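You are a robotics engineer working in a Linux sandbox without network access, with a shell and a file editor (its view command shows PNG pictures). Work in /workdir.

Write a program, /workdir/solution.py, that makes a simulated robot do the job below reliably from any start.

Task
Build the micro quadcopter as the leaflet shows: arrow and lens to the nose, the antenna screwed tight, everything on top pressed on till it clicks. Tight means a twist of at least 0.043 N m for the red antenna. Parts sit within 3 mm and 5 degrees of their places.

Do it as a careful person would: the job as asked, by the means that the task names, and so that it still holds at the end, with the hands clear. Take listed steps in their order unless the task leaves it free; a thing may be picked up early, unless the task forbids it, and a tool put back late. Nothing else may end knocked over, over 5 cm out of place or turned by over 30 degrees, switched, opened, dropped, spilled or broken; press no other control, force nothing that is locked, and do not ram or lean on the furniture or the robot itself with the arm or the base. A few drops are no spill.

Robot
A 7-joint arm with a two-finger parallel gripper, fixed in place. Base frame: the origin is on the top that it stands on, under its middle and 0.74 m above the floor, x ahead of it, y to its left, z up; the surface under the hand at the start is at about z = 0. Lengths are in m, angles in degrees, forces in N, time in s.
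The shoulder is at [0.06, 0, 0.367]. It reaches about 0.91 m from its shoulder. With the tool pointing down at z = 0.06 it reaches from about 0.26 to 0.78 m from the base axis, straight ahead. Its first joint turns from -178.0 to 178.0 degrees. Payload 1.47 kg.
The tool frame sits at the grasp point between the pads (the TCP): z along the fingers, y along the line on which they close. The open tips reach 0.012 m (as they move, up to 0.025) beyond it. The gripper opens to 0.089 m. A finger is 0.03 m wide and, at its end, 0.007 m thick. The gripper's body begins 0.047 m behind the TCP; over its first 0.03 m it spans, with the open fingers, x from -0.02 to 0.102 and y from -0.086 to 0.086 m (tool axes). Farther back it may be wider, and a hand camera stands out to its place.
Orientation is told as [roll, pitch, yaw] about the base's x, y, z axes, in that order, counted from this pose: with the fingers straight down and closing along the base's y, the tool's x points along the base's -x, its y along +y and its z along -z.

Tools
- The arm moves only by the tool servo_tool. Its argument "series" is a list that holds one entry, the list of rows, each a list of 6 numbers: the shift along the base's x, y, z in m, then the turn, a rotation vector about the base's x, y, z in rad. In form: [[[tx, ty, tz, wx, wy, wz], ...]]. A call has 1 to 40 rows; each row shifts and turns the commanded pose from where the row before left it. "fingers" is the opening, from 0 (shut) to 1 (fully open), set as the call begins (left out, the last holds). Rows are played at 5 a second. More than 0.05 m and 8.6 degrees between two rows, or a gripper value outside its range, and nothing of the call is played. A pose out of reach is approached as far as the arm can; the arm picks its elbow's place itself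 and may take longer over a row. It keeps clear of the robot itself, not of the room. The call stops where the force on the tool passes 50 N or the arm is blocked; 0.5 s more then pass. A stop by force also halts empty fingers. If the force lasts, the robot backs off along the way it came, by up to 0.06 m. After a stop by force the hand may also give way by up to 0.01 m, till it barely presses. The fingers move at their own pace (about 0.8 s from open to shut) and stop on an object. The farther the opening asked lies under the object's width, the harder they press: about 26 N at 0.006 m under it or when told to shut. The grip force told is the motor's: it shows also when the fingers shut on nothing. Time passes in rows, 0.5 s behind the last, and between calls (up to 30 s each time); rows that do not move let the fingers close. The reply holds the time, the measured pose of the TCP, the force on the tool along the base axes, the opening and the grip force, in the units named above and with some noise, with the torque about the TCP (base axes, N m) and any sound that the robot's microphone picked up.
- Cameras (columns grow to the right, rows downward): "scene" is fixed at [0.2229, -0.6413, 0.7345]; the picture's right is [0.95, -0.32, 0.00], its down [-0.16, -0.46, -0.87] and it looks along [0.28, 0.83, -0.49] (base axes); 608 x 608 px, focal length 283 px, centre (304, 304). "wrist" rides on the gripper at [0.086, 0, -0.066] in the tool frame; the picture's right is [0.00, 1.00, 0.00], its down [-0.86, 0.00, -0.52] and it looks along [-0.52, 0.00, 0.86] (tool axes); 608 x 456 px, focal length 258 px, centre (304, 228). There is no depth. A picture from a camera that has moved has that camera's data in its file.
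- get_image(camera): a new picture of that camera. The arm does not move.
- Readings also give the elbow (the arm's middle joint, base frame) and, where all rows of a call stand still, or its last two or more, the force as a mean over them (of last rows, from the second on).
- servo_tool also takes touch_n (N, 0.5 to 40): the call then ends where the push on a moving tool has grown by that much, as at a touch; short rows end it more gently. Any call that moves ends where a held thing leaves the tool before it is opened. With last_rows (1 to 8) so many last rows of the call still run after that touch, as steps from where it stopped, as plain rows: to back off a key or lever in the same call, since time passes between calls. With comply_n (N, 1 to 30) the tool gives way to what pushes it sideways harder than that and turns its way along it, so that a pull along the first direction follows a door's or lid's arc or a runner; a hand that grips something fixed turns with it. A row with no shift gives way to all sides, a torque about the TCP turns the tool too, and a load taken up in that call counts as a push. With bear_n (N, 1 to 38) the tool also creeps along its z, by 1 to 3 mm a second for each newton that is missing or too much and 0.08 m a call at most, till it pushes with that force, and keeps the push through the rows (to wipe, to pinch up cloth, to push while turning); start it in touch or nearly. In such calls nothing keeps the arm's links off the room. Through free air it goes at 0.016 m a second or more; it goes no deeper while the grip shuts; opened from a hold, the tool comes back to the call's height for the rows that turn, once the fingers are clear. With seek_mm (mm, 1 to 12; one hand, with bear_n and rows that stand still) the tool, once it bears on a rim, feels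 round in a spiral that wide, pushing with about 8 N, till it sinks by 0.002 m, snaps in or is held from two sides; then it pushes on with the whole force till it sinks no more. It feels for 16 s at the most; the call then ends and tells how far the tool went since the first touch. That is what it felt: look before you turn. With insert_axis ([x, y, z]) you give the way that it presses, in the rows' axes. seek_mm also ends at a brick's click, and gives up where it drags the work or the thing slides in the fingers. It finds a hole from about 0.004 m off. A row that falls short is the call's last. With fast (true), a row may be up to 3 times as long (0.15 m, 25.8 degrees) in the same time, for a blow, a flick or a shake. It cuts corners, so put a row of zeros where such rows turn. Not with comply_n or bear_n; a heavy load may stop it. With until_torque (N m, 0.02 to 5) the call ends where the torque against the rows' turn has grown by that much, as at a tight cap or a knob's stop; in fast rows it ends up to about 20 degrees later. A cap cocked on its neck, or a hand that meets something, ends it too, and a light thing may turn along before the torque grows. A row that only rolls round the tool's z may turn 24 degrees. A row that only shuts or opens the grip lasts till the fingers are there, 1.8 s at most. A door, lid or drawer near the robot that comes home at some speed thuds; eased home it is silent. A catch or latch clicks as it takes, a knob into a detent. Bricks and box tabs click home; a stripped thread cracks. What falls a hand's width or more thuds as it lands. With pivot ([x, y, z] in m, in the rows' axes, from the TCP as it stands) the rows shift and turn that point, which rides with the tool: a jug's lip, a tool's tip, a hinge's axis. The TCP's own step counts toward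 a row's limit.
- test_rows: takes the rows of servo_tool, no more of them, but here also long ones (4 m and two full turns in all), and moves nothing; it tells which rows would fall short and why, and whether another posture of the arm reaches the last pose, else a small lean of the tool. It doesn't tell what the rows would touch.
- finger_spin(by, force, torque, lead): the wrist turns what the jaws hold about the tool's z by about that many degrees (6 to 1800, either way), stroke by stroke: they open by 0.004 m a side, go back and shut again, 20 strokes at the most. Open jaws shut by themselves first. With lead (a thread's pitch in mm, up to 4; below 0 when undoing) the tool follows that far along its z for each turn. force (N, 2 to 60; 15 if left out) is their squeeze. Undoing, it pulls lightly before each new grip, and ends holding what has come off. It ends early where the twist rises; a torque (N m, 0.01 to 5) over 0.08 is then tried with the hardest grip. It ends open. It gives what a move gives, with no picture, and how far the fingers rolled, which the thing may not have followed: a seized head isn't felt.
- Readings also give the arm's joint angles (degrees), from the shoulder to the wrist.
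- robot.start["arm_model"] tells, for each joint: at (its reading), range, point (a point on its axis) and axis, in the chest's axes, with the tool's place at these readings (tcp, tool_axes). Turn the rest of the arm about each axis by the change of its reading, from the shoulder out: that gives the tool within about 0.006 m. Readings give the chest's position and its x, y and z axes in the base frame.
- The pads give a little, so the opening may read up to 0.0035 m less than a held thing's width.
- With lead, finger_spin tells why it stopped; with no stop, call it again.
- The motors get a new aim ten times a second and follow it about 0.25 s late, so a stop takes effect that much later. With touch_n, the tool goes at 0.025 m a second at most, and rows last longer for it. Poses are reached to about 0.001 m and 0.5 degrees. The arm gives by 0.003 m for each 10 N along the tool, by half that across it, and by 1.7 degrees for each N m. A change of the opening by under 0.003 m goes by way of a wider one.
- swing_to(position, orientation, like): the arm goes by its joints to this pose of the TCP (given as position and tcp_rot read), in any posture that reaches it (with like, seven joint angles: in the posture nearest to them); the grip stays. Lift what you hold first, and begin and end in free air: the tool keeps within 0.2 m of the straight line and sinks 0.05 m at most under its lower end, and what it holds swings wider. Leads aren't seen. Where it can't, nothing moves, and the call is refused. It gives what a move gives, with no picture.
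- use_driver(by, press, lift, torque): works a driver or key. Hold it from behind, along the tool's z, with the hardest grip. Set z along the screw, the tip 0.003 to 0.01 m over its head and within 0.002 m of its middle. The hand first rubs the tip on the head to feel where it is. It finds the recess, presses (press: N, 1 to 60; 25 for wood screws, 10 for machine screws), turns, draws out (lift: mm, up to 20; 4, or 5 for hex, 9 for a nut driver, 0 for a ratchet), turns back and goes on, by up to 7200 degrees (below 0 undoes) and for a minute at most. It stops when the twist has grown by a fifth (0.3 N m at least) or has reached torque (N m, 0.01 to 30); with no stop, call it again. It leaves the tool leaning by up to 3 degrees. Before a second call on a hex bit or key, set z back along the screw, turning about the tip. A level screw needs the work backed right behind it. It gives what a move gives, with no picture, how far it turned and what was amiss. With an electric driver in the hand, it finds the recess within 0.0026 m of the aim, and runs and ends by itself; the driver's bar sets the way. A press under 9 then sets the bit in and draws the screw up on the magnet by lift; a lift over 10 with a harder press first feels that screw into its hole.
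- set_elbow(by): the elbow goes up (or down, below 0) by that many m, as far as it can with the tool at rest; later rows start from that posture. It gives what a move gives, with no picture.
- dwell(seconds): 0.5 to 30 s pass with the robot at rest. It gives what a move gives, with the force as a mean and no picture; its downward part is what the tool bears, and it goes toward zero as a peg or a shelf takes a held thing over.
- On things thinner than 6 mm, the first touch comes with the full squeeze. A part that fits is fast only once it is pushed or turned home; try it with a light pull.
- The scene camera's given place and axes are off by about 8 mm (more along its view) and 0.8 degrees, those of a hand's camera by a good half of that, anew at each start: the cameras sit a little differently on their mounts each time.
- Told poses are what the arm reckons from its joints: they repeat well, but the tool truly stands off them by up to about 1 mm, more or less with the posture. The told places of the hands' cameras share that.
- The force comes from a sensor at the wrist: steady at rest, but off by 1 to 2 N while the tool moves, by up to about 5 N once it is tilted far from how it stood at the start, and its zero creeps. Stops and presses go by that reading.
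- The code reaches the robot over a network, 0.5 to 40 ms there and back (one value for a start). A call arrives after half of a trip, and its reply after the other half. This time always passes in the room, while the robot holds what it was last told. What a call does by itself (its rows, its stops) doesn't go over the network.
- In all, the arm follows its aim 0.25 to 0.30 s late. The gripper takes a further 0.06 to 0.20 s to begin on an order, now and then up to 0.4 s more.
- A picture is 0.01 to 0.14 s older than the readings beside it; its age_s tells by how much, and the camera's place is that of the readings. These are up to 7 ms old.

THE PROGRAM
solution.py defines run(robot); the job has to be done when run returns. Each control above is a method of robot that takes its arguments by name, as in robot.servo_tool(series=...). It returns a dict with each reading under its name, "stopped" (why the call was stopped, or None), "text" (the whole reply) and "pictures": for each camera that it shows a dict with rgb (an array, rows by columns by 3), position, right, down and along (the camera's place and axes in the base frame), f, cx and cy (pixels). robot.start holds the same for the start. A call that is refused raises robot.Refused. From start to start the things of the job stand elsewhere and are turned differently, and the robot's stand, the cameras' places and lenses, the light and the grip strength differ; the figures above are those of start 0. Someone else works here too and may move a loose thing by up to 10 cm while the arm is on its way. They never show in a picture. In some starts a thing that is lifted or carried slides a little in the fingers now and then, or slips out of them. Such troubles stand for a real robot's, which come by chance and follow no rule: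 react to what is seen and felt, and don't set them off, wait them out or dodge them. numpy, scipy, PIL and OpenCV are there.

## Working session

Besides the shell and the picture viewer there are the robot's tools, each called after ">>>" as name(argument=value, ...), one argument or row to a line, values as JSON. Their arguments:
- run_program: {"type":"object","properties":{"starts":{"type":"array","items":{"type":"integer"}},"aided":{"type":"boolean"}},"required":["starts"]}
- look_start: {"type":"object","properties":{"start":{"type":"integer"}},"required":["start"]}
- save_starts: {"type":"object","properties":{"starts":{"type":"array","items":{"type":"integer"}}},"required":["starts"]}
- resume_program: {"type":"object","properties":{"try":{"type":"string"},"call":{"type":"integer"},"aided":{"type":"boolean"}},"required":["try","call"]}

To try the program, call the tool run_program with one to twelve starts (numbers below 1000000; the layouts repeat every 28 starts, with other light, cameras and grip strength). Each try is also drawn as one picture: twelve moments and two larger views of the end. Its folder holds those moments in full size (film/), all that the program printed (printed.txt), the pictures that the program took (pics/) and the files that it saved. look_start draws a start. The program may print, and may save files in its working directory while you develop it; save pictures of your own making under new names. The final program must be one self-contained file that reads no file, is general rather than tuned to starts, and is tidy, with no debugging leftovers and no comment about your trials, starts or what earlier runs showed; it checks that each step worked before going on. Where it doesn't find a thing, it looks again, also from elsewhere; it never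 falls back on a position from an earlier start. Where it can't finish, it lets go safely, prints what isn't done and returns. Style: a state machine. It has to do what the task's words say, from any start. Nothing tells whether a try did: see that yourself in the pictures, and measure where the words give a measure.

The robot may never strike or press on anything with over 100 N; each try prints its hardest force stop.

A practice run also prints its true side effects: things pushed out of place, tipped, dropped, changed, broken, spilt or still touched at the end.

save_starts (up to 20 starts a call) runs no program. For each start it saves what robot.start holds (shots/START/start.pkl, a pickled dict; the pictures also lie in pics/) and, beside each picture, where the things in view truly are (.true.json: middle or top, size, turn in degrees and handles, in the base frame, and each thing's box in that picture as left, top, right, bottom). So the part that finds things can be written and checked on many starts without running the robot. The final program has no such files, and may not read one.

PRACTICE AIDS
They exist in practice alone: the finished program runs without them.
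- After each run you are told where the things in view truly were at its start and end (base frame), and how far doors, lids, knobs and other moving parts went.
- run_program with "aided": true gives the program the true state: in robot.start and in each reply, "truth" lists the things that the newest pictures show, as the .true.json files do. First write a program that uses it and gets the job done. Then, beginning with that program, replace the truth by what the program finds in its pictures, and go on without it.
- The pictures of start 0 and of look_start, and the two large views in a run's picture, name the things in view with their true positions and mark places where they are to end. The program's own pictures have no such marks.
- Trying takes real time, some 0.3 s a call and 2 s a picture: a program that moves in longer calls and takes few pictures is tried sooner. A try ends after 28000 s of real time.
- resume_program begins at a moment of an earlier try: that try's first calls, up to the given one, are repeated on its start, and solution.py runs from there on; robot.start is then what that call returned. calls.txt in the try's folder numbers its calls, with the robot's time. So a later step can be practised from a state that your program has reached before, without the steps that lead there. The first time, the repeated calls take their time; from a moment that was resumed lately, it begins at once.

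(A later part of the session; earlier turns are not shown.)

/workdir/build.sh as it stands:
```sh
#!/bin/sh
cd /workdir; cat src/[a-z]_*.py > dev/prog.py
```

```bash
cd /workdir && export OMP_NUM_THREADS=1 OPENBLAS_NUM_THREADS=1 && cat tmp/c3_71.txt | cut -c1-220; for r in 055_start124 055_start126 055_start131 050_start118; do echo $r; awk '/^== grip.* duct/{p=1} /^== inspect/{p=0} p' runs/$r/trace.txt | grep -E "^== grip|grip_for|confirm|hold moved|on_seat|^== check|pressed" | sed -e 's/t=[0-9.]* tries=[0-9]* built=[0-9]*//' | cut -c1-130; done
```

```text
OK  2 12 [-0.03  0.11  0.  ] orange r0.57 tilt144: [w9+7 lean19 slant157 head-40] down lean23 tilt180 drop4 ->180 [w49+16 lean40 slant140 head-82] down lean14 tilt125 drop0 ->90 [w49+16 lean4 slant89 head-34] down lean54
OK  19 12 [ 0.27 -0.18 -0.01] orange r0.73 tilt179: [w11+16 lean0 slant180 head87] down lean0 tilt180 drop0 ->180 [w49+7 lean50 slant130 head-85] down lean14 tilt115 drop0 ->89 [w49+16 lean4 slant89 head-23] down lean54 
OK  10 12 [-0.14 -0.19 -0.01] orange r0.46 tilt143: [w9+16 lean19 slant157 head-62] down lean23 tilt180 drop4 ->180 [w49+16 lean50 slant130 head-89] down lean14 tilt115 drop0 ->89 [w49+16 lean4 slant90 head1] down lean50
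OK  10 12 [-0.08  0.11  0.  ] orange r0.61 tilt144: [w9+16 lean7 slant149 head19] down lean24 tilt170 drop2 ->179 [w49+16 lean40 slant140 head80] down lean14 tilt125 drop0 ->90 [w11+16 lean4 slant89 head58] down lean64 t
BAD 25 12 [ 0.15 -0.15 -0.02] orange r0.63 tilt117: NOGRIP 3s
1 of 204
055_start124
== grip #192  duct (185.8,305.7,18.7) tilt 0.3 yaw 0.2 score 0.69
  grip_for 1.0s direct=True w=58.0 open=74.0 lean=10 slant=10 heading=-22 at=[ 1.6  1.6 29. ]
  confirm True (185.6,305.4,18.0) tilt 0.0 yaw 0.4
  hold moved 0.45 turned 0.2 score 0.80 part (186.0,304.6,58.9) tilt 0.3 yaw 0.2
  hold moved 0.07 turned 0.2 score 0.81 part (375.5,238.8,70.0) tilt 0.1 yaw 0.4
  pressed clicked=True height 0.9
== check #210  duct (375.7,237.8,37.9) tilt 0.1 yaw -0.1 score 0.69
  on_seat True clicked=True score 0.76 off (-0.0,-0.2,0.6) tilt 0.3 yaw -0.4
== grip #223  duct (308.0,339.3,18.7) tilt 0.2 yaw 64.0 score 0.76
  grip_for 0.5s direct=True w=58.0 open=74.0 lean=0 slant=0 heading=-5 at=[ 0.  -0.  29.2]
  confirm True (308.0,339.3,18.8) tilt 0.2 yaw 64.0
  hold moved 0.72 turned 0.2 score 0.79 part (308.0,338.8,59.0) tilt 0.4 yaw 63.8
  hold moved 0.21 turned 0.4 score 0.71 part (376.4,321.7,69.8) tilt 0.1 yaw -0.4
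  pressed clicked=True height 1.1
== check #242  duct (376.2,321.6,38.1) tilt 0.1 yaw -0.4 score 0.76
  on_seat True clicked=True score 0.71 off (-0.1,-0.0,0.7) tilt 0.2 yaw 0.4
== grip #255  duct (285.9,205.3,18.0) tilt 0.0 yaw -0.4 score 0.77
  grip_for 0.6s direct=True w=58.0 open=74.0 lean=10 slant=10 heading=2 at=[ 1.6  1.6 29. ]
  confirm True (285.9,205.1,18.0) tilt 0.0 yaw -0.2
  hold moved 0.86 turned 0.5 score 0.81 part (285.3,204.2,58.1) tilt 0.5 yaw 0.1
  hold moved 0.33 turned 0.6 score 0.77 part (476.2,236.1,69.8) tilt 0.6 yaw 120.0
  pressed clicked=True height 0.8
== check #275  duct (475.9,237.2,37.8) tilt 0.1 yaw 120.0 score 0.77
  on_seat True clicked=True score 0.79 off (-0.2,0.2,1.1) tilt 0.2 yaw 0.5
== grip #288  duct (252.7,91.1,0.0) tilt 0.0 yaw -10.0 score 0.64
  grip_for 0.6s direct=True w=58.0 open=65.0 lean=20 slant=20 heading=-5 at=[ 3.9  2.3 28.4]
  confirm True (252.6,91.1,0.0) tilt 0.0 yaw -10.1
  hold moved 0.52 turned 1.0 score 0.58 part (251.5,91.1,40.6) tilt 0.3 yaw -8.7
  hold moved 0.42 turned 4.8 score 0.78 part (476.7,322.6,70.8) tilt 0.4 yaw 4.5
  pressed clicked=True height 1.2
== check #306  duct (476.3,321.8,38.2) tilt 0.2 yaw -0.1 score 0.64
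  on_seat True clicked=True score 0.76 off (0.1,-0.0,0.9) tilt 0.4 yaw 0.8
055_start126
== grip #230  duct (353.1,282.3,18.0) tilt 0.0 yaw -3.3 score 0.78
  grip_for 0.6s direct=True w=58.0 open=74.0 lean=0 slant=0 heading=-2 at=[ 0.   0.  29.2]
  confirm True (353.1,282.2,18.0) tilt 0.0 yaw -3.1
  hold moved 0.95 turned 0.3 score 0.80 part (352.5,281.7,59.1) tilt 0.3 yaw -3.0
  hold moved 0.06 turned 0.2 score 0.80 part (425.1,238.3,69.8) tilt 0.2 yaw -0.1
  pressed clicked=True height 1.1
== check #248  duct (425.7,238.7,38.1) tilt 0.2 yaw -0.1 score 0.78
  on_seat True clicked=True score 0.73 off (-0.2,0.0,0.7) tilt 0.0 yaw 0.0
== grip #261  duct (310.2,202.4,18.0) tilt 0.0 yaw 37.1 score 0.79
  grip_for 0.5s direct=True w=58.0 open=74.0 lean=10 slant=10 heading=-2 at=[ 2.3  0.  29. ]
  confirm True (310.2,202.5,18.7) tilt 0.2 yaw 37.1
  hold moved 0.13 turned 0.1 score 0.83 part (310.7,202.1,59.4) tilt 0.1 yaw 37.2
  hold moved 0.07 turned 0.5 score 0.72 part (426.2,322.1,69.7) tilt 0.3 yaw -0.6
  pressed clicked=True height 1.1
== check #279  duct (426.1,322.2,38.1) tilt 0.1 yaw 0.0 score 0.79
  on_seat True clicked=True score 0.76 off (-0.1,-0.1,0.4) tilt 0.2 yaw -0.0
== grip #292  duct (223.0,380.4,18.0) tilt 0.0 yaw 17.1 score 0.69
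  grip_for 0.6s direct=True w=58.0 open=74.0 lean=0 slant=0 heading=-5 at=[ 0.   0.  29.2]
  confirm True (222.9,380.3,18.0) tilt 0.0 yaw 17.2
  hold moved 1.07 turned 0.7 score 0.71 part (222.7,380.6,58.7) tilt 0.5 yaw 16.6
  hold moved 0.02 turned 0.2 score 0.79 part (527.7,238.7,69.8) tilt 0.2 yaw 120.3
  pressed clicked=True height 1.1
== check #311  duct (525.1,238.3,38.1) tilt 0.1 yaw 120.3 score 0.69
  on_seat True clicked=True score 0.80 off (-0.1,-0.6,1.6) tilt 0.1 yaw 0.1
== grip #324  duct (363.1,93.4,-0.0) tilt 0.0 yaw 49.5 score 0.63
  grip_for 0.8s direct=True w=58.0 open=69.0 lean=10 slant=10 heading=17 at=[ 2.2 -0.6 29. ]
  confirm True (363.1,93.3,-0.0) tilt 0.0 yaw 49.6
  hold moved 0.51 turned 0.4 score 0.66 part (363.0,93.3,40.7) tilt 0.1 yaw 49.9
  hold moved 0.12 turned 3.5 score 0.77 part (525.4,323.7,70.2) tilt 0.2 yaw -3.5
  pressed clicked=True height 1.2
== check #345  duct (525.5,321.9,38.2) tilt 0.1 yaw 0.1 score 0.63
  on_seat True clicked=True score 0.74 off (0.2,0.1,0.6) tilt 0.1 yaw -1.3
055_start131
== grip #216  duct (295.6,327.5,18.0) tilt 0.0 yaw 96.2 score 0.80
  grip_for 0.5s direct=True w=58.0 open=74.0 lean=0 slant=0 heading=-3 at=[ 0.  -0.  29.2]
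  confirm True (295.5,327.4,18.0) tilt 0.0 yaw 96.1
  hold moved 0.54 turned 0.7 score 0.81 part (296.1,328.0,58.6) tilt 0.2 yaw 95.4
  hold moved 0.25 turned 0.4 score 0.81 part (374.2,238.3,70.4) tilt 0.3 yaw -119.9
  pressed clicked=True height 0.9
== check #235  duct (374.3,237.6,37.9) tilt 0.2 yaw -120.0 score 0.80
  on_seat True clicked=True score 0.84 off (0.2,-0.3,0.6) tilt 0.2 yaw 0.1
== grip #248  duct (271.7,172.1,18.0) tilt 0.0 yaw 30.3 score 0.81
  grip_for 0.5s direct=True w=58.0 open=74.0 lean=10 slant=10 heading=6 at=[ 2.2  0.6 29. ]
  confirm True (271.6,172.0,18.0) tilt 0.0 yaw 30.3
  hold moved 0.67 turned 0.5 score 0.84 part (269.8,172.0,57.6) tilt 0.3 yaw 29.8
  hold moved 0.03 turned 0.6 score 0.78 part (374.7,322.2,70.4) tilt 0.2 yaw 0.7
  pressed clicked=True height 1.1
== check #268  duct (374.9,321.8,38.1) tilt 0.1 yaw 0.1 score 0.81
  on_seat True clicked=True score 0.85 off (-0.1,-0.0,0.7) tilt 0.2 yaw 0.5
== grip #281  duct (184.6,205.0,18.7) tilt 0.1 yaw 120.1 score 0.84
  grip_for 0.7s direct=True w=58.0 open=74.0 lean=10 slant=10 heading=-43 at=[-0.6 -2.2 29. ]
  confirm True (184.5,204.7,18.0) tilt 0.0 yaw 120.0
  hold moved 0.77 turned 1.4 score 0.86 part (184.4,203.4,59.6) tilt 0.5 yaw 118.7
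  hold moved 0.20 turned 0.1 score 0.83 part (474.8,237.2,70.1) tilt 0.1 yaw 120.0
  pressed clicked=True height 0.8
== check #300  duct (474.6,237.8,37.8) tilt 0.2 yaw 120.0 score 0.84
  on_seat True clicked=True score 0.80 off (-0.3,-0.1,0.7) tilt 0.1 yaw 1.2
== grip #313  duct (617.3,372.8,18.0) tilt 0.0 yaw 119.5 score 0.79
  grip_for 0.9s direct=True w=58.0 open=74.0 lean=0 slant=0 heading=-4 at=[-0.  -0.  29.2]
  confirm True (617.3,372.8,18.0) tilt 0.0 yaw 119.5
  hold moved 0.34 turned 0.5 score 0.84 part (616.5,372.6,58.1) tilt 0.2 yaw 119.1
  hold moved 0.43 turned 0.3 score 0.84 part (474.8,323.1,70.8) tilt 0.1 yaw 119.9
  pressed clicked=True height 0.7
== check #332  duct (474.6,322.1,37.7) tilt 0.1 yaw 119.8 score 0.79
  on_seat True clicked=True score 0.79 off (-0.1,-0.2,0.7) tilt 0.2 yaw 0.5
050_start118
== grip #203  duct (314.1,346.9,18.0) tilt 0.0 yaw 28.0 score 0.79
  grip_for 0.6s direct=True w=58.0 open=74.0 lean=0 slant=0 heading=4 at=[ 0.   0.  29.2]
  confirm True (314.1,346.8,18.0) tilt 0.0 yaw 28.0
  hold moved 1.09 turned 1.0 score 0.81 part (313.9,347.4,58.4) tilt 0.6 yaw 28.7
  hold moved 0.32 turned 0.2 score 0.80 part (425.8,236.9,70.6) tilt 0.2 yaw 0.1
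  pressed clicked=True height 0.4
== check #222  duct (424.9,237.7,37.4) tilt 0.2 yaw 0.2 score 0.79
  on_seat True clicked=True score 0.73 off (-0.1,-0.1,0.5) tilt 0.2 yaw 0.5
== grip #235  duct (593.2,366.8,18.0) tilt 0.0 yaw 35.6 score 0.81
  grip_for 0.6s direct=True w=58.0 open=74.0 lean=0 slant=0 heading=1 at=[ 0.   0.  29.2]
  confirm True (593.1,366.7,18.0) tilt 0.0 yaw 35.6
  hold moved 0.59 turned 0.6 score 0.84 part (592.7,366.3,59.3) tilt 0.4 yaw 35.1
  hold moved 0.12 turned 0.1 score 0.75 part (425.3,321.5,69.7) tilt 0.2 yaw 0.2
  pressed clicked=True height 0.9
== check #256  duct (424.8,321.6,37.9) tilt 0.2 yaw 0.2 score 0.81
  on_seat True clicked=True score 0.75 off (0.1,-0.0,0.2) tilt 0.1 yaw 0.1
== grip #269  duct (235.1,204.8,18.0) tilt 0.0 yaw 119.8 score 0.84
  grip_for 0.6s direct=True w=58.0 open=74.0 lean=10 slant=10 heading=-5 at=[ 0.6 -2.2 29. ]
  confirm True (235.0,204.7,18.0) tilt 0.0 yaw 120.0
  hold moved 0.73 turned 0.8 score 0.85 part (234.5,204.7,59.3) tilt 0.2 yaw 119.2
  hold moved 0.08 turned 0.3 score 0.81 part (525.9,237.1,69.6) tilt 0.2 yaw -119.6
  pressed clicked=True height 0.5
== check #289  duct (525.0,237.9,37.5) tilt 0.1 yaw -120.2 score 0.84
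  on_seat True clicked=True score 0.87 off (0.0,0.2,0.6) tilt 0.3 yaw 0.0
== grip #302  duct (344.9,85.9,0.0) tilt 0.0 yaw 77.2 score 0.64
  grip_for 0.5s direct=True w=58.0 open=74.0 lean=10 slant=10 heading=0 at=[ 1.1 -2.  29. ]
  confirm True (344.7,85.9,0.0) tilt 0.0 yaw 77.3
  hold moved 0.47 turned 1.7 score 0.64 part (343.7,85.1,40.7) tilt 0.2 yaw 75.6
  hold moved 0.13 turned 0.4 score 0.81 part (524.6,322.1,69.5) tilt 0.2 yaw 120.5
  pressed clicked=True height 0.6
== check #321  duct (524.7,321.8,37.6) tilt 0.1 yaw 120.0 score 0.64
  on_seat True clicked=True score 0.82 off (0.1,-0.1,0.6) tilt 0.1 yaw 0.6
```

```bash
cd /workdir && grep -n -B14 -A6 'no clear way' runs/055_start130/trace.txt | cut -c1-220 | head -60; cat tmp/r1.py
```

```text
359-== choose #301 t=508.2 tries=0 built=6 
360-== inspect #301 t=508.2 tries=0 built=6 duct (237.0,135.6,15.3) tilt 31.6 yaw 46.6 score 0.84
361-  #303 t=512.9 servo_tool 19 {'fingers': 1.0} p=[0.2615, 0.141, 0.1081] rot=[19.9, 1.9, 120.4] F=[0.4, -0.2, 0.3] w=0.0888 g=0.1 j=[62, 2, -26, 157, 2, 41, 94]
362-  #304 image
363-  #306 t=520.0 servo_tool 32 {'fingers': 1.0} p=[0.2592, 0.1525, 0.1061] rot=[-19.6, 3.0, -45.5] F=[0.4, -0.2, 0.2] w=0.0888 g=0.0 j=[51, 3, -13, 156, 2, 41, -99]
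364-  #307 image
365-  #309 t=525.1 servo_tool 19 {'fingers': 1.0} p=[0.2657, 0.1487, 0.1059] rot=[-3.3, -19.8, -134.7] F=[0.5, -0.4, 0.4] w=0.0888 g=0.0 j=[52, 4, -15, 155, 2, 41, -10]
366-  #310 image
367-  #312 t=532.2 servo_tool 28 {'fingers': 1.0} p=[0.2551, 0.1463, 0.109] rot=[8.4, 18.4, 61.2] F=[0.5, -0.3, 0.3] w=0.0888 g=0.1 j=[53, 2, -16, 157, 1, 41, 156]
368-  #313 image
369-== grip #313 t=532.2 tries=0 built=6 duct (237.1,135.4,15.0) tilt 31.4 yaw 23.8 score 0.79
370-  grip_for 0.5s direct=True w=58.0 open=74.0 lean=25 slant=10 heading=10 at=[ 2.2  0.6 29. ]
371-  #314 t=535.2 servo_tool 1 {'fingers': 0.832} p=[0.2551, 0.1463, 0.1089] rot=[8.4, 18.4, 61.2] F=[0.5, -0.3, 0.3] w=0.074 g=0.1 j=[53, 2, -16, 157, 1, 41, 156]
372-  #315 t=538.2 servo_tool 3 {'touch_n': 5} p=[0.2543, 0.1465, 0.1388] rot=[8.4, 18.3, 61.3] F=[0.3, -0.6, 0.2] w=0.074 g=0.1 j=[52, -5, -16, 157, -2, 48, 158]
373:  !! grip: no clear way
374-== choose #315 t=538.2 tries=1 built=6 duct (237.1,135.4,15.0) tilt 31.4 yaw 23.8 score 0.79
375-== inspect #315 t=538.2 tries=1 built=6 duct (344.7,151.0,18.0) tilt 0.0 yaw 104.1 score 0.81
376-  #317 t=544.7 servo_tool 23 {'fingers': 1.0} p=[0.3475, 0.1487, 0.1167] rot=[-0.1, -0.1, -180.0] F=[0.4, -0.5, 0.4] w=0.0888 g=0.0 j=[59, 1, -31, 159, 2, 20, 25]
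377-  #318 image
378-  #320 t=549.0 servo_tool 18 {'fingers': 1.0} p=[0.3454, 0.1579, 0.1169] rot=[0.1, 0.1, -59.9] F=[0.5, -0.5, 0.4] w=0.0888 g=0.1 j=[52, 2, -23, 159, 2, 20, -93]
379-  #321 image
import sys; sys.path.insert(0,'/workdir/dev')
from lg import *
def why(pl,goal,opening,hold):
    start=pl.arm.tool; print('start',fmt(start),round(lean(start)),round(heading(start)),'goal',fmt(goal),round(lean(goal)),round(heading(goal)))
    for d in DETOURS:
        poses,gaps=(c[1:] for c in pl.detour(start,goal,*d))
        c=[pl.clear(p,opening,g) for p,g in zip(poses,gaps)]; q=[pl.clears_part(p,hold,g) for p,g in zip(poses,gaps)]
        r=pl.reachable(poses,passing=True); j,e=pl.arm.kinematics.solve(poses,Kinematics.PASSING)
        print(str(d).ljust(16),''.join('H' if not a else 'P' if not b else 'J' if not ee else 'R' if not x else '.' for a,b,x,ee in zip(c,q,r,e)), j[~r][:1].round() if (~r).any() else '')
if __name__=='__main__':
    L=Log('048_start90'); b=L.builder(431,'set_down'); pl=b.planner(); tool,way=pl.rest_for(inverse(b.hold),b.plan.width); why(pl,shift(.025*Z)@tool,.012,b.hold)
    L=Log('042_start105'); b=L.builder(473,'seat'); pl=b.planner(); seat,way=pl.seat_for(b.step,inverse(b.hold),b.plan.width,-1.5*MM); why(pl,shift(.019*Z)@b.room.frame@seat@inverse(b.hold),.012,b.hold)
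```

```bash
cd /workdir && ls && ./build.sh && wc dev/prog.py && diff dev/prog.py tmp/prog_055.py && echo same; wc -l src/*.py; python -m pyflakes dev/prog.py 2>&1 | head; awk 'length>120' dev/prog.py | wc -l
```

```text
build.sh
dev
mk.sh
pics
runs
shots
solution.py
src
start0
tmp
tr.sh
  2294  13542 113500 dev/prog.py
same
   312 src/a_geometry.py
    74 src/b_models.py
   269 src/c_vision.py
   117 src/d_search.py
   156 src/e_arm.py
   161 src/f_parts.py
   344 src/g_room.py
   334 src/h_planner.py
   527 src/i_builder.py
  2294 total
python3.13: No module named pyflakes
0
```

```bash
cd /workdir && cat src/a_*.py src/b_*.py
```

```text
"""Builds the micro quadcopter.

The wrist camera finds the frame and the parts by fitting solid models to its pictures. A planner
picks grips that clear the surroundings, and sets a part down to grip it anew where no single grip
takes it to its seat. A state machine takes the parts in the leaflet's order and checks every step.

Poses are 4x4 matrices. Lengths are in m and angles in degrees; only the models are drawn in mm.
"""
from contextlib import suppress
from dataclasses import dataclass, field, replace
from enum import Enum, auto
from functools import cached_property, lru_cache, partial
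from itertools import chain, compress, islice, product

import cv2
import numpy as np
from scipy.spatial import ConvexHull, KDTree
from scipy.spatial.transform import Rotation

cv2.setNumThreads(1)


# ---------------------------------------------------------------------------------------- geometry

MM = 0.001
X, Y, Z = np.eye(3)
norm = np.linalg.norm


def unit(v):
    v = np.asarray(v, float)
    return v / np.maximum(norm(v, axis=-1, keepdims=True), 1e-12)


def pose(rotation=np.eye(3), position=(0, 0, 0)):
    rotation, position = np.asarray(rotation), np.asarray(position)
    result = np.zeros(np.broadcast_shapes(rotation.shape[:-2], position.shape[:-1]) + (4, 4))
    result[..., :3, :3], result[..., :3, 3], result[..., 3, 3] = rotation, position, 1
    return result


def shift(offset):
    return pose(position=offset)


def turn(axis, degrees):
    return pose(Rotation.from_rotvec(np.multiply.outer(np.radians(degrees), axis)).as_matrix())


def inverse(p):
    return np.linalg.inv(p)


def transform(p, points):
    return np.asarray(points) @ np.swapaxes(p[..., :3, :3], -1, -2) + p[..., None, :3, 3]


def origin(p):
    return p[..., :3, 3]


def difference(a, b):
    """The shift and the rotation vector (rad) that take pose a to pose b."""
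    spin = Rotation.from_matrix(b[..., :3, :3] @ np.swapaxes(a[..., :3, :3], -1, -2))
    return np.concatenate([origin(b) - origin(a), spin.as_rotvec()], axis=-1)


def advance(p, step):
    """Undoes difference()."""
    spin = Rotation.from_rotvec(step[..., 3:]).as_matrix()
    return pose(spin @ p[..., :3, :3], origin(p) + step[..., :3])


def apart(a, b):
    step = difference(a, b)
    return norm(step[..., :3], axis=-1), np.degrees(norm(step[..., 3:], axis=-1))


def angle_between(a, b):
    return np.degrees(np.arccos(np.clip((unit(a) * unit(b)).sum(-1), -1, 1)))


def align(a, b):
    """The smallest rotation that takes direction a to direction b."""
    axis = np.cross(a, b)
    if norm(axis) < 1e-9:
        axis = np.cross(a, [0.6, 0.8, 0] if abs(a[2]) > 0.5 else Z)
    return turn(unit(axis), angle_between(a, b))


def directions(count):
    """Unit vectors spread evenly over the sphere."""
    k = np.arange(count)
    height = 1 - (2 * k + 1) / count
    ring, around = np.sqrt(1 - height ** 2), k * np.pi * (3 - np.sqrt(5))
    return np.c_[ring * np.cos(around), ring * np.sin(around), height]


def grid(*axes):
    return np.stack(np.meshgrid(*axes, indexing='ij'), -1).reshape(-1, len(axes))


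def ramp(value, low, high):
    return np.clip((value - low) / (high - low), 0, 1)


def box_distance(points, low, high):
    """Signed distance from points to an axis-parallel box."""
    beyond = np.maximum(np.asarray(low) - points, points - np.asarray(high))
    return norm(np.maximum(beyond, 0), axis=-1) + np.minimum(beyond.max(-1), 0)


# ----------------------------------------------------------------------------------------- colours

CHROMA = {'yellow': (.54, .54), 'orange': (.69, .24), 'red': (.69, 0), 'purple': (0, -.35),
          'blue': (-.36, -.29), 'green': (-.44, .34), 'circuit': (-.13, .19), 'white': (.05, .04),
          'board': (-.14, 0), 'wood': (.29, .19)}
COLOURS = [*CHROMA, 'black', 'label', 'shaded']   # the last is white that takes a tint from around it
NOTHING = -1


@lru_cache
def colour_table():
    """For each colour and each coarse RGB value, how far that value is of this colour (0 to 1)."""
    rgb = grid(*[np.arange(2, 256, 4, dtype=np.float32)] * 3)
    red, green, blue = rgb.T
    level = rgb.max(1)
    chroma = np.c_[red - (green + blue) / 2, .866 * (green - blue)] / (level[:, None] + 10)
    table = []
    for name, own in CHROMA.items():
        share = np.ones(len(rgb))
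        for rival, other in CHROMA.items():
            if rival != name and (name, rival) not in (('green', 'circuit'), ('blue', 'board')):
                way = np.subtract(own, other)
                share = np.minimum(share, (chroma - other) @ way / (way @ way))
        if name == 'blue':
            share = np.minimum(share, -chroma[:, 1] / .26)
        table.append(ramp(share, .1, .7) * (ramp(level, 35, 65) if name == 'white' else 1))
    warmth, cast = chroma[:, 0], abs(chroma[:, 1] - .04 - chroma[:, 0] / 2)
    shaded = ramp(warmth, -.1, -.03) * ramp(warmth, .28, .2) * ramp(cast, .14, .07) * ramp(level, 22, 38)
    return np.array(table + [ramp(level, 85, 50), ramp(chroma[:, 1], -.13, -.04), shaded], np.float32)


def likeness(rgb, colour):
    index = np.clip(rgb, 0, 255).astype(np.int32) >> 2
    return colour_table()[colour, (index[..., 0] << 12) + (index[..., 1] << 6) + index[..., 2]]


# ------------------------------------------------------------------------------------------ solids

def prism(outline, z0, z1):
    return np.array([(x, y, z) for z in (z0, z1) for x, y in outline], float)


def box(x0, x1, y0, y1, z0, z1):
    return prism([(x0, y0), (x1, y0), (x1, y1), (x0, y1)], z0, z1)


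def circle(radius, sides):
    around = np.arange(sides) * 2 * np.pi / sides
    return np.c_[np.cos(around), np.sin(around)] * radius * 2 / (1 + np.cos(np.pi / sides))


def lathe(profile, at=(0, 0), sides=16):
    return np.array([(x, y, z) for radius, z in profile for x, y in circle(radius, sides) + at])


def cylinder(radius, z0, z1, at=(0, 0), sides=16):
    return lathe([(radius, z0), (radius, z1)], at, sides)


def tube(inner, outer, z0, z1, sides):
    a, b = circle(inner, sides), circle(outer, sides)
    return [prism([a[k - 1], a[k], b[k - 1], b[k]], z0, z1) for k in range(sides)]


def plate(half_x, half_y, corner, z0, z1):
    centres = grid([corner - half_x, half_x - corner], [corner - half_y, half_y - corner])
    return prism([c + p for c in centres for p in circle(corner, 12)], z0, z1)


def bevelled(half_x, half_y, height, bevel):
    return np.vstack([box(i - half_x, half_x - i, j - half_y, half_y - j, k, height - k)
                      for i, j, k in bevel * (1 - np.eye(3))])


def mirrored(solid, axis=X):
    return [solid, solid * (1 - 2 * axis)]


def painted(colour, *solids):
    return [(colour, solid) for solid in solids]


class Shape:
    """A body made of coloured convex solids, each given by its corners in mm."""
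    SIGHTS = directions(150)
    SKETCH = 64

    def __init__(self, solids):
        self.colours = np.array([COLOURS.index(colour) for colour, _ in solids] + [NOTHING])
        self.hulls = [ConvexHull(corners * MM) for _, corners in solids]
        self.corners = np.vstack([hull.points[hull.vertices] for hull in self.hulls])
        self.middle = (self.corners.min(0) + self.corners.max(0)) / 2
        self.radius = norm(self.corners - self.middle, axis=1).max()
        faces = [hull.equations[np.unique(hull.equations.round(6), axis=0, return_index=True)[1]]
                 for hull in self.hulls]
        self.planes = np.vstack(faces).astype(np.float32)
        self.first_plane = np.cumsum([0] + [len(f) for f in faces[:-1]])
        self.sketches = {}

    def distance(self, points):
        """A lower bound of each point's distance from the body, below zero inside it."""
        heights = self.planes[:, :3] @ points.T.astype(np.float32) + self.planes[:, 3:]
        return np.maximum.reduceat(heights, self.first_plane).min(0)

    def cast(self, eye, rays):
        """The solid that each ray meets first (-1 for none), and after how many ray lengths."""
        slope = rays.astype(np.float32) @ self.planes[:, :3].T
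        height = (self.planes[:, :3] @ eye + self.planes[:, 3]).astype(np.float32)
        reach = -height / np.where(slope == 0, 1e-12, slope)
        enter = np.maximum.reduceat(np.where(slope < 0, reach, -1), self.first_plane, axis=1)
        leave = np.minimum.reduceat(np.where(slope < 0, np.inf, reach), self.first_plane, axis=1)
        enter = np.where((enter < leave) & (enter > 0), enter, np.inf)
        depth = enter.min(1)
        return np.where(np.isfinite(depth), enter.argmin(1), -1), depth

    @cached_property
    def edges(self):
        """Points along all edges, shuffled: place, direction, both face normals and the solid."""
        rows, chance = [], np.random.default_rng(0)
        for index, hull in enumerate(self.hulls):
            face, corner = np.nonzero(hull.neighbors > np.arange(len(hull.simplices))[:, None])
            a, b = (hull.points[hull.simplices[face, (corner + k) % 3]] for k in (1, 2))
            left, right = hull.equations[face, :3], hull.equations[hull.neighbors[face, corner], :3]
            count = (norm(b - a, axis=1) / MM + chance.random(len(a))).astype(int)
            count[((left * right).sum(1) > .9999) | (self.colours[index] == COLOURS.index('label'))] = 0
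            k = np.repeat(np.arange(len(a)), count)
            along = (np.arange(len(k)) - (np.cumsum(count) - count)[k] + .5) / count[k]
            rows.append(np.c_[a[k] + along[:, None] * (b - a)[k], unit(b - a)[k], left[k], right[k],
                              np.full(len(k), index)])
        rows = chance.permutation(np.vstack(rows))
        return (*np.split(rows[:, :12], 4, axis=1), rows[:, 12].astype(int))

    @cached_property
    def surface(self):
        """Points on the outer faces, shuffled: place, normal and the solid."""
        rows, chance = [], np.random.default_rng(0)
        for index, hull in enumerate(self.hulls):
            a, b, c = np.swapaxes(hull.points[hull.simplices], 0, 1)
            area = norm(np.cross(b - a, c - a), axis=1)
            k = chance.choice(len(a), int(hull.area / (1.5 * MM) ** 2) + 1, p=area / area.sum())
            u, v = np.sort(chance.random((2, len(k), 1)), axis=0)
            rows.append(np.c_[a[k] * u + b[k] * (v - u) + c[k] * (1 - v), hull.equations[k, :3],
                              np.full(len(k), index)])
        rows = chance.permutation(np.vstack(rows))
        rows = rows[self.distance(rows[:, :3] + rows[:, 3:6] * .05 * MM) > 0]
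        return rows[:, :3], rows[:, 3:6], rows[:, 6].astype(int)

    @cached_property
    def cloud(self):
        """Points that cover the body about 2.5 mm apart, to test it against other bodies."""
        points = np.vstack([self.corners, self.edges[0], self.surface[0]])
        return points[np.unique((points / (2.5 * MM)).round(), axis=0, return_index=True)[1]]

    def patch(self, colour):
        place, _, solid = self.surface
        return place[self.colours[solid] == COLOURS.index(colour)]

    def balanced(self, solids, count):
        """Picks among points on the given solids so that small patches of colour are not lost."""
        colours = self.colours[solids]
        rank = np.zeros(len(colours))
        for colour in np.unique(colours):
            total = (colours == colour).sum()
            rank[colours == colour] = np.arange(total) / np.sqrt(total)
        return np.argsort(rank)[:count]

    def outline(self, eye, count):
        """Edges seen from eye. A row: place, normal across the sight, colours inside and outside."""
        place, direction, left, right, solid = self.edges
        rays = place - eye
        facing = ((left * rays).sum(1) < 0).astype(int) + ((right * rays).sum(1) < 0)
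        crease = (facing == 2) & ((left * right).sum(1) < .3)
        k = np.nonzero(((facing == 1) | crease) & (abs((direction * unit(rays)).sum(1)) < .95))[0]
        k = k[self.balanced(solid[k], 3 * count)]
        normal = unit(np.cross(direction[k], rays[k]))
        normal *= np.where((normal * (left[k] + right[k])).sum(1) < 0, -1, 1)[:, None]
        probes = rays[k] + np.multiply.outer([-.15 * MM, -.7 * MM, .7 * MM], normal)
        hit, depth = (a.reshape(3, -1) for a in self.cast(eye, probes.reshape(-1, 3)))
        inside, outside = self.colours[solid[k]], self.colours[hit[2]]
        stepped = (depth[2] - 1) * norm(rays[k], axis=1) > 3 * MM
        shown = np.where(crease[k], hit[2] == solid[k], (inside != outside) | stepped)
        shown &= (hit[0] == solid[k]) & (self.colours[hit[1]] == inside)
        return np.c_[place[k], normal, inside, outside][shown][:count]

    def patches(self, eye, count):
        """Surface seen from eye. A row: place and colour."""
        place, normal, solid = self.surface
        k = np.nonzero((normal * unit(eye - place)).sum(1) > np.modf(place.sum(1) * 1e5)[0] ** 2)[0]
        k = k[self.balanced(solid[k], 2 * count)]
        k = k[self.cast(eye, place[k] - eye)[0] == solid[k]][:count]
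        return np.c_[place[k], self.colours[solid[k]]]

    def sketch(self, eyes):
        """Outlines and patches for many eyes at once, from the nearest of a fixed set of sights."""
        nearest = ((eyes - self.middle) @ self.SIGHTS.T).argmax(1)
        for k in set(nearest) - set(self.sketches):
            eye = self.middle + .18 * self.SIGHTS[k]
            self.sketches[k] = [np.resize(rows, (self.SKETCH, rows.shape[1])).astype(np.float32)
                                for rows in (self.outline(eye, self.SKETCH), self.patches(eye, self.SKETCH))]
        return [np.array(rows) for rows in zip(*[self.sketches[k] for k in nearest])]


# ------------------------------------------------------------------------------------------ models
# A part's origin is the middle of its underside. The frame's nose is at -y, its tail at +y.

MOTORS = grid([-50, 50], [-42, 42])
BLADE_PITCH = 23


def jig_shape():
    """The rim of the frame's nest, and the pin on the board."""
    rim = mirrored(box(63.5, 68, -65, 65, 0, 8)) + mirrored(box(-68, 68, 60.5, 65, 0, 8), Y)
    return painted('black', *rim, cylinder(4, -8, 0, (-123, 112)))


def frame_shape():
    under, deck = 8.6, 11.1
    solids = painted('black', plate(17.9, 30.4, 5, under, deck), plate(11.9, 58, 4, under, deck))
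    for motor in MOTORS:
        root = np.sign(motor) * (8, 12.2)
        side = unit(motor - root)[::-1] * (3.7, -3.7)
        arm = prism([root + side, root - side, motor - side, motor + side], under, deck)
        pad, leg = cylinder(10.3, under, deck, motor), cylinder(6.7, 0, 17.4, motor)
        bell, shaft = cylinder(6.7, 17.4, 25.3, motor), cylinder(1.2, 25.3, 32.2, motor, 6)
        pin = cylinder(.8, deck, 20.6, np.sign(motor) * 12.75, 6)
        solids += painted('black', arm, pad, leg) + painted('yellow', bell) + painted('white', shaft, pin)
    cradle = mirrored(box(9.9, 11.1, -10.2, 10.2, deck, 15.8)) + mirrored(box(-11.1, 11.1, 9, 10.2, deck, 15.8), Y)
    posts = mirrored(cylinder(2, deck, 24, (0, 24.5), 8), Y)
    stud = cylinder(3, 17.5, 22.1, (0, 47), 12), cylinder(3.9, deck, 17.5, (0, 47), 12)
    return (solids + painted('red', *[wall - 46.4 * Y for wall in cradle]) + painted('white', *posts)
            + painted('yellow', *stud))


def controller_shape():
    grommets = [cylinder(3, 0, 7.3, at, 12) for at in grid([-12.8, 12.8], [-12.8, 12.8])]
    chip, plugs = box(-7.9, 7.9, -7.9, 7.9, 5, 13.6), mirrored(box(11.6, 15.8, -3.8, 3.8, 5, 7.9))
    arrow = prism([(-6.5, 5.3), (6.5, 5.3), (0, -7.5)], 13.6, 13.8)
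    return (painted('circuit', plate(16.3, 16.3, 3, 3, 5)) + painted('blue', *grommets) + painted('black', chip)
            + painted('white', arrow, *plugs))


def camera_shape():
    lens = cylinder(5.4, -18.2, -8.3, (0, 12.3))[:, [0, 2, 1]]
    return painted('blue', bevelled(9.3, 8.3, 19.2, .7)) + painted('black', lens)


def cover_shape():
    roof = box(-19.2, 19.2, -20.5, 20.5, 17.8, 19.5), box(-10.9, 10.9, -31.4, 31.4, 17.8, 19.5)
    skirts, rails = mirrored(box(17.8, 19.2, -19.8, 19.8, 4.1, 17.8)), mirrored(box(9.2, 10.9, -20, 20, 19.5, 25.2))
    legs = mirrored(cylinder(4.4, 0, 17.8, (0, 24.6), 12), Y)
    stops = mirrored(box(-5.7, 5.7, 29.8, 31.4, 19.5, 23.2), Y)
    return painted('yellow', *roof, *skirts, *rails, *legs, *stops)


def battery_shape():
    return painted('purple', bevelled(8.3, 28.6, 19.2, 1.3)) + painted('label', box(-5.4, 5.4, -13, 22.8, 19.2, 19.3))


def antenna_shape():
    head, stem = lathe([(7.8, 41.1), (8.7, 42), (8.7, 58.3), (7.8, 59.2)]), cylinder(1.6, 11, 41.1, sides=8)
    nut = cylinder(5, 0, 8.5, sides=12), cylinder(3.6, 8.5, 11, sides=12)
    return painted('red', head) + painted('black', stem) + painted('yellow', *nut)


def duct_shape():
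    wall, collar = tube(26.8, 29, 0, 21.8, 24), tube(7.8, 10.6, 0, 5.8, 12)
    spokes = transform(turn(Z, [0, 120, 240]), box(-1.3, 1.3, 10.1, 27.3, 0, 2.4))
    return painted('shaded', *wall, *collar, *spokes)


def propeller_shape(colour, sense):
    hub, bore = lathe([(5.7, 0), (5.7, 11.2), (3.9, 12.5)]), cylinder(1.8, -.1, 0, sides=8)
    blade = transform(turn(X, sense * BLADE_PITCH), prism(circle(1, 16) * (9.6, 4.8), -.3, .3)) + (15, 0, 3.6)
    return painted(colour, hub, blade, blade * (-1, -1, 1)) + painted('black', bore)
```

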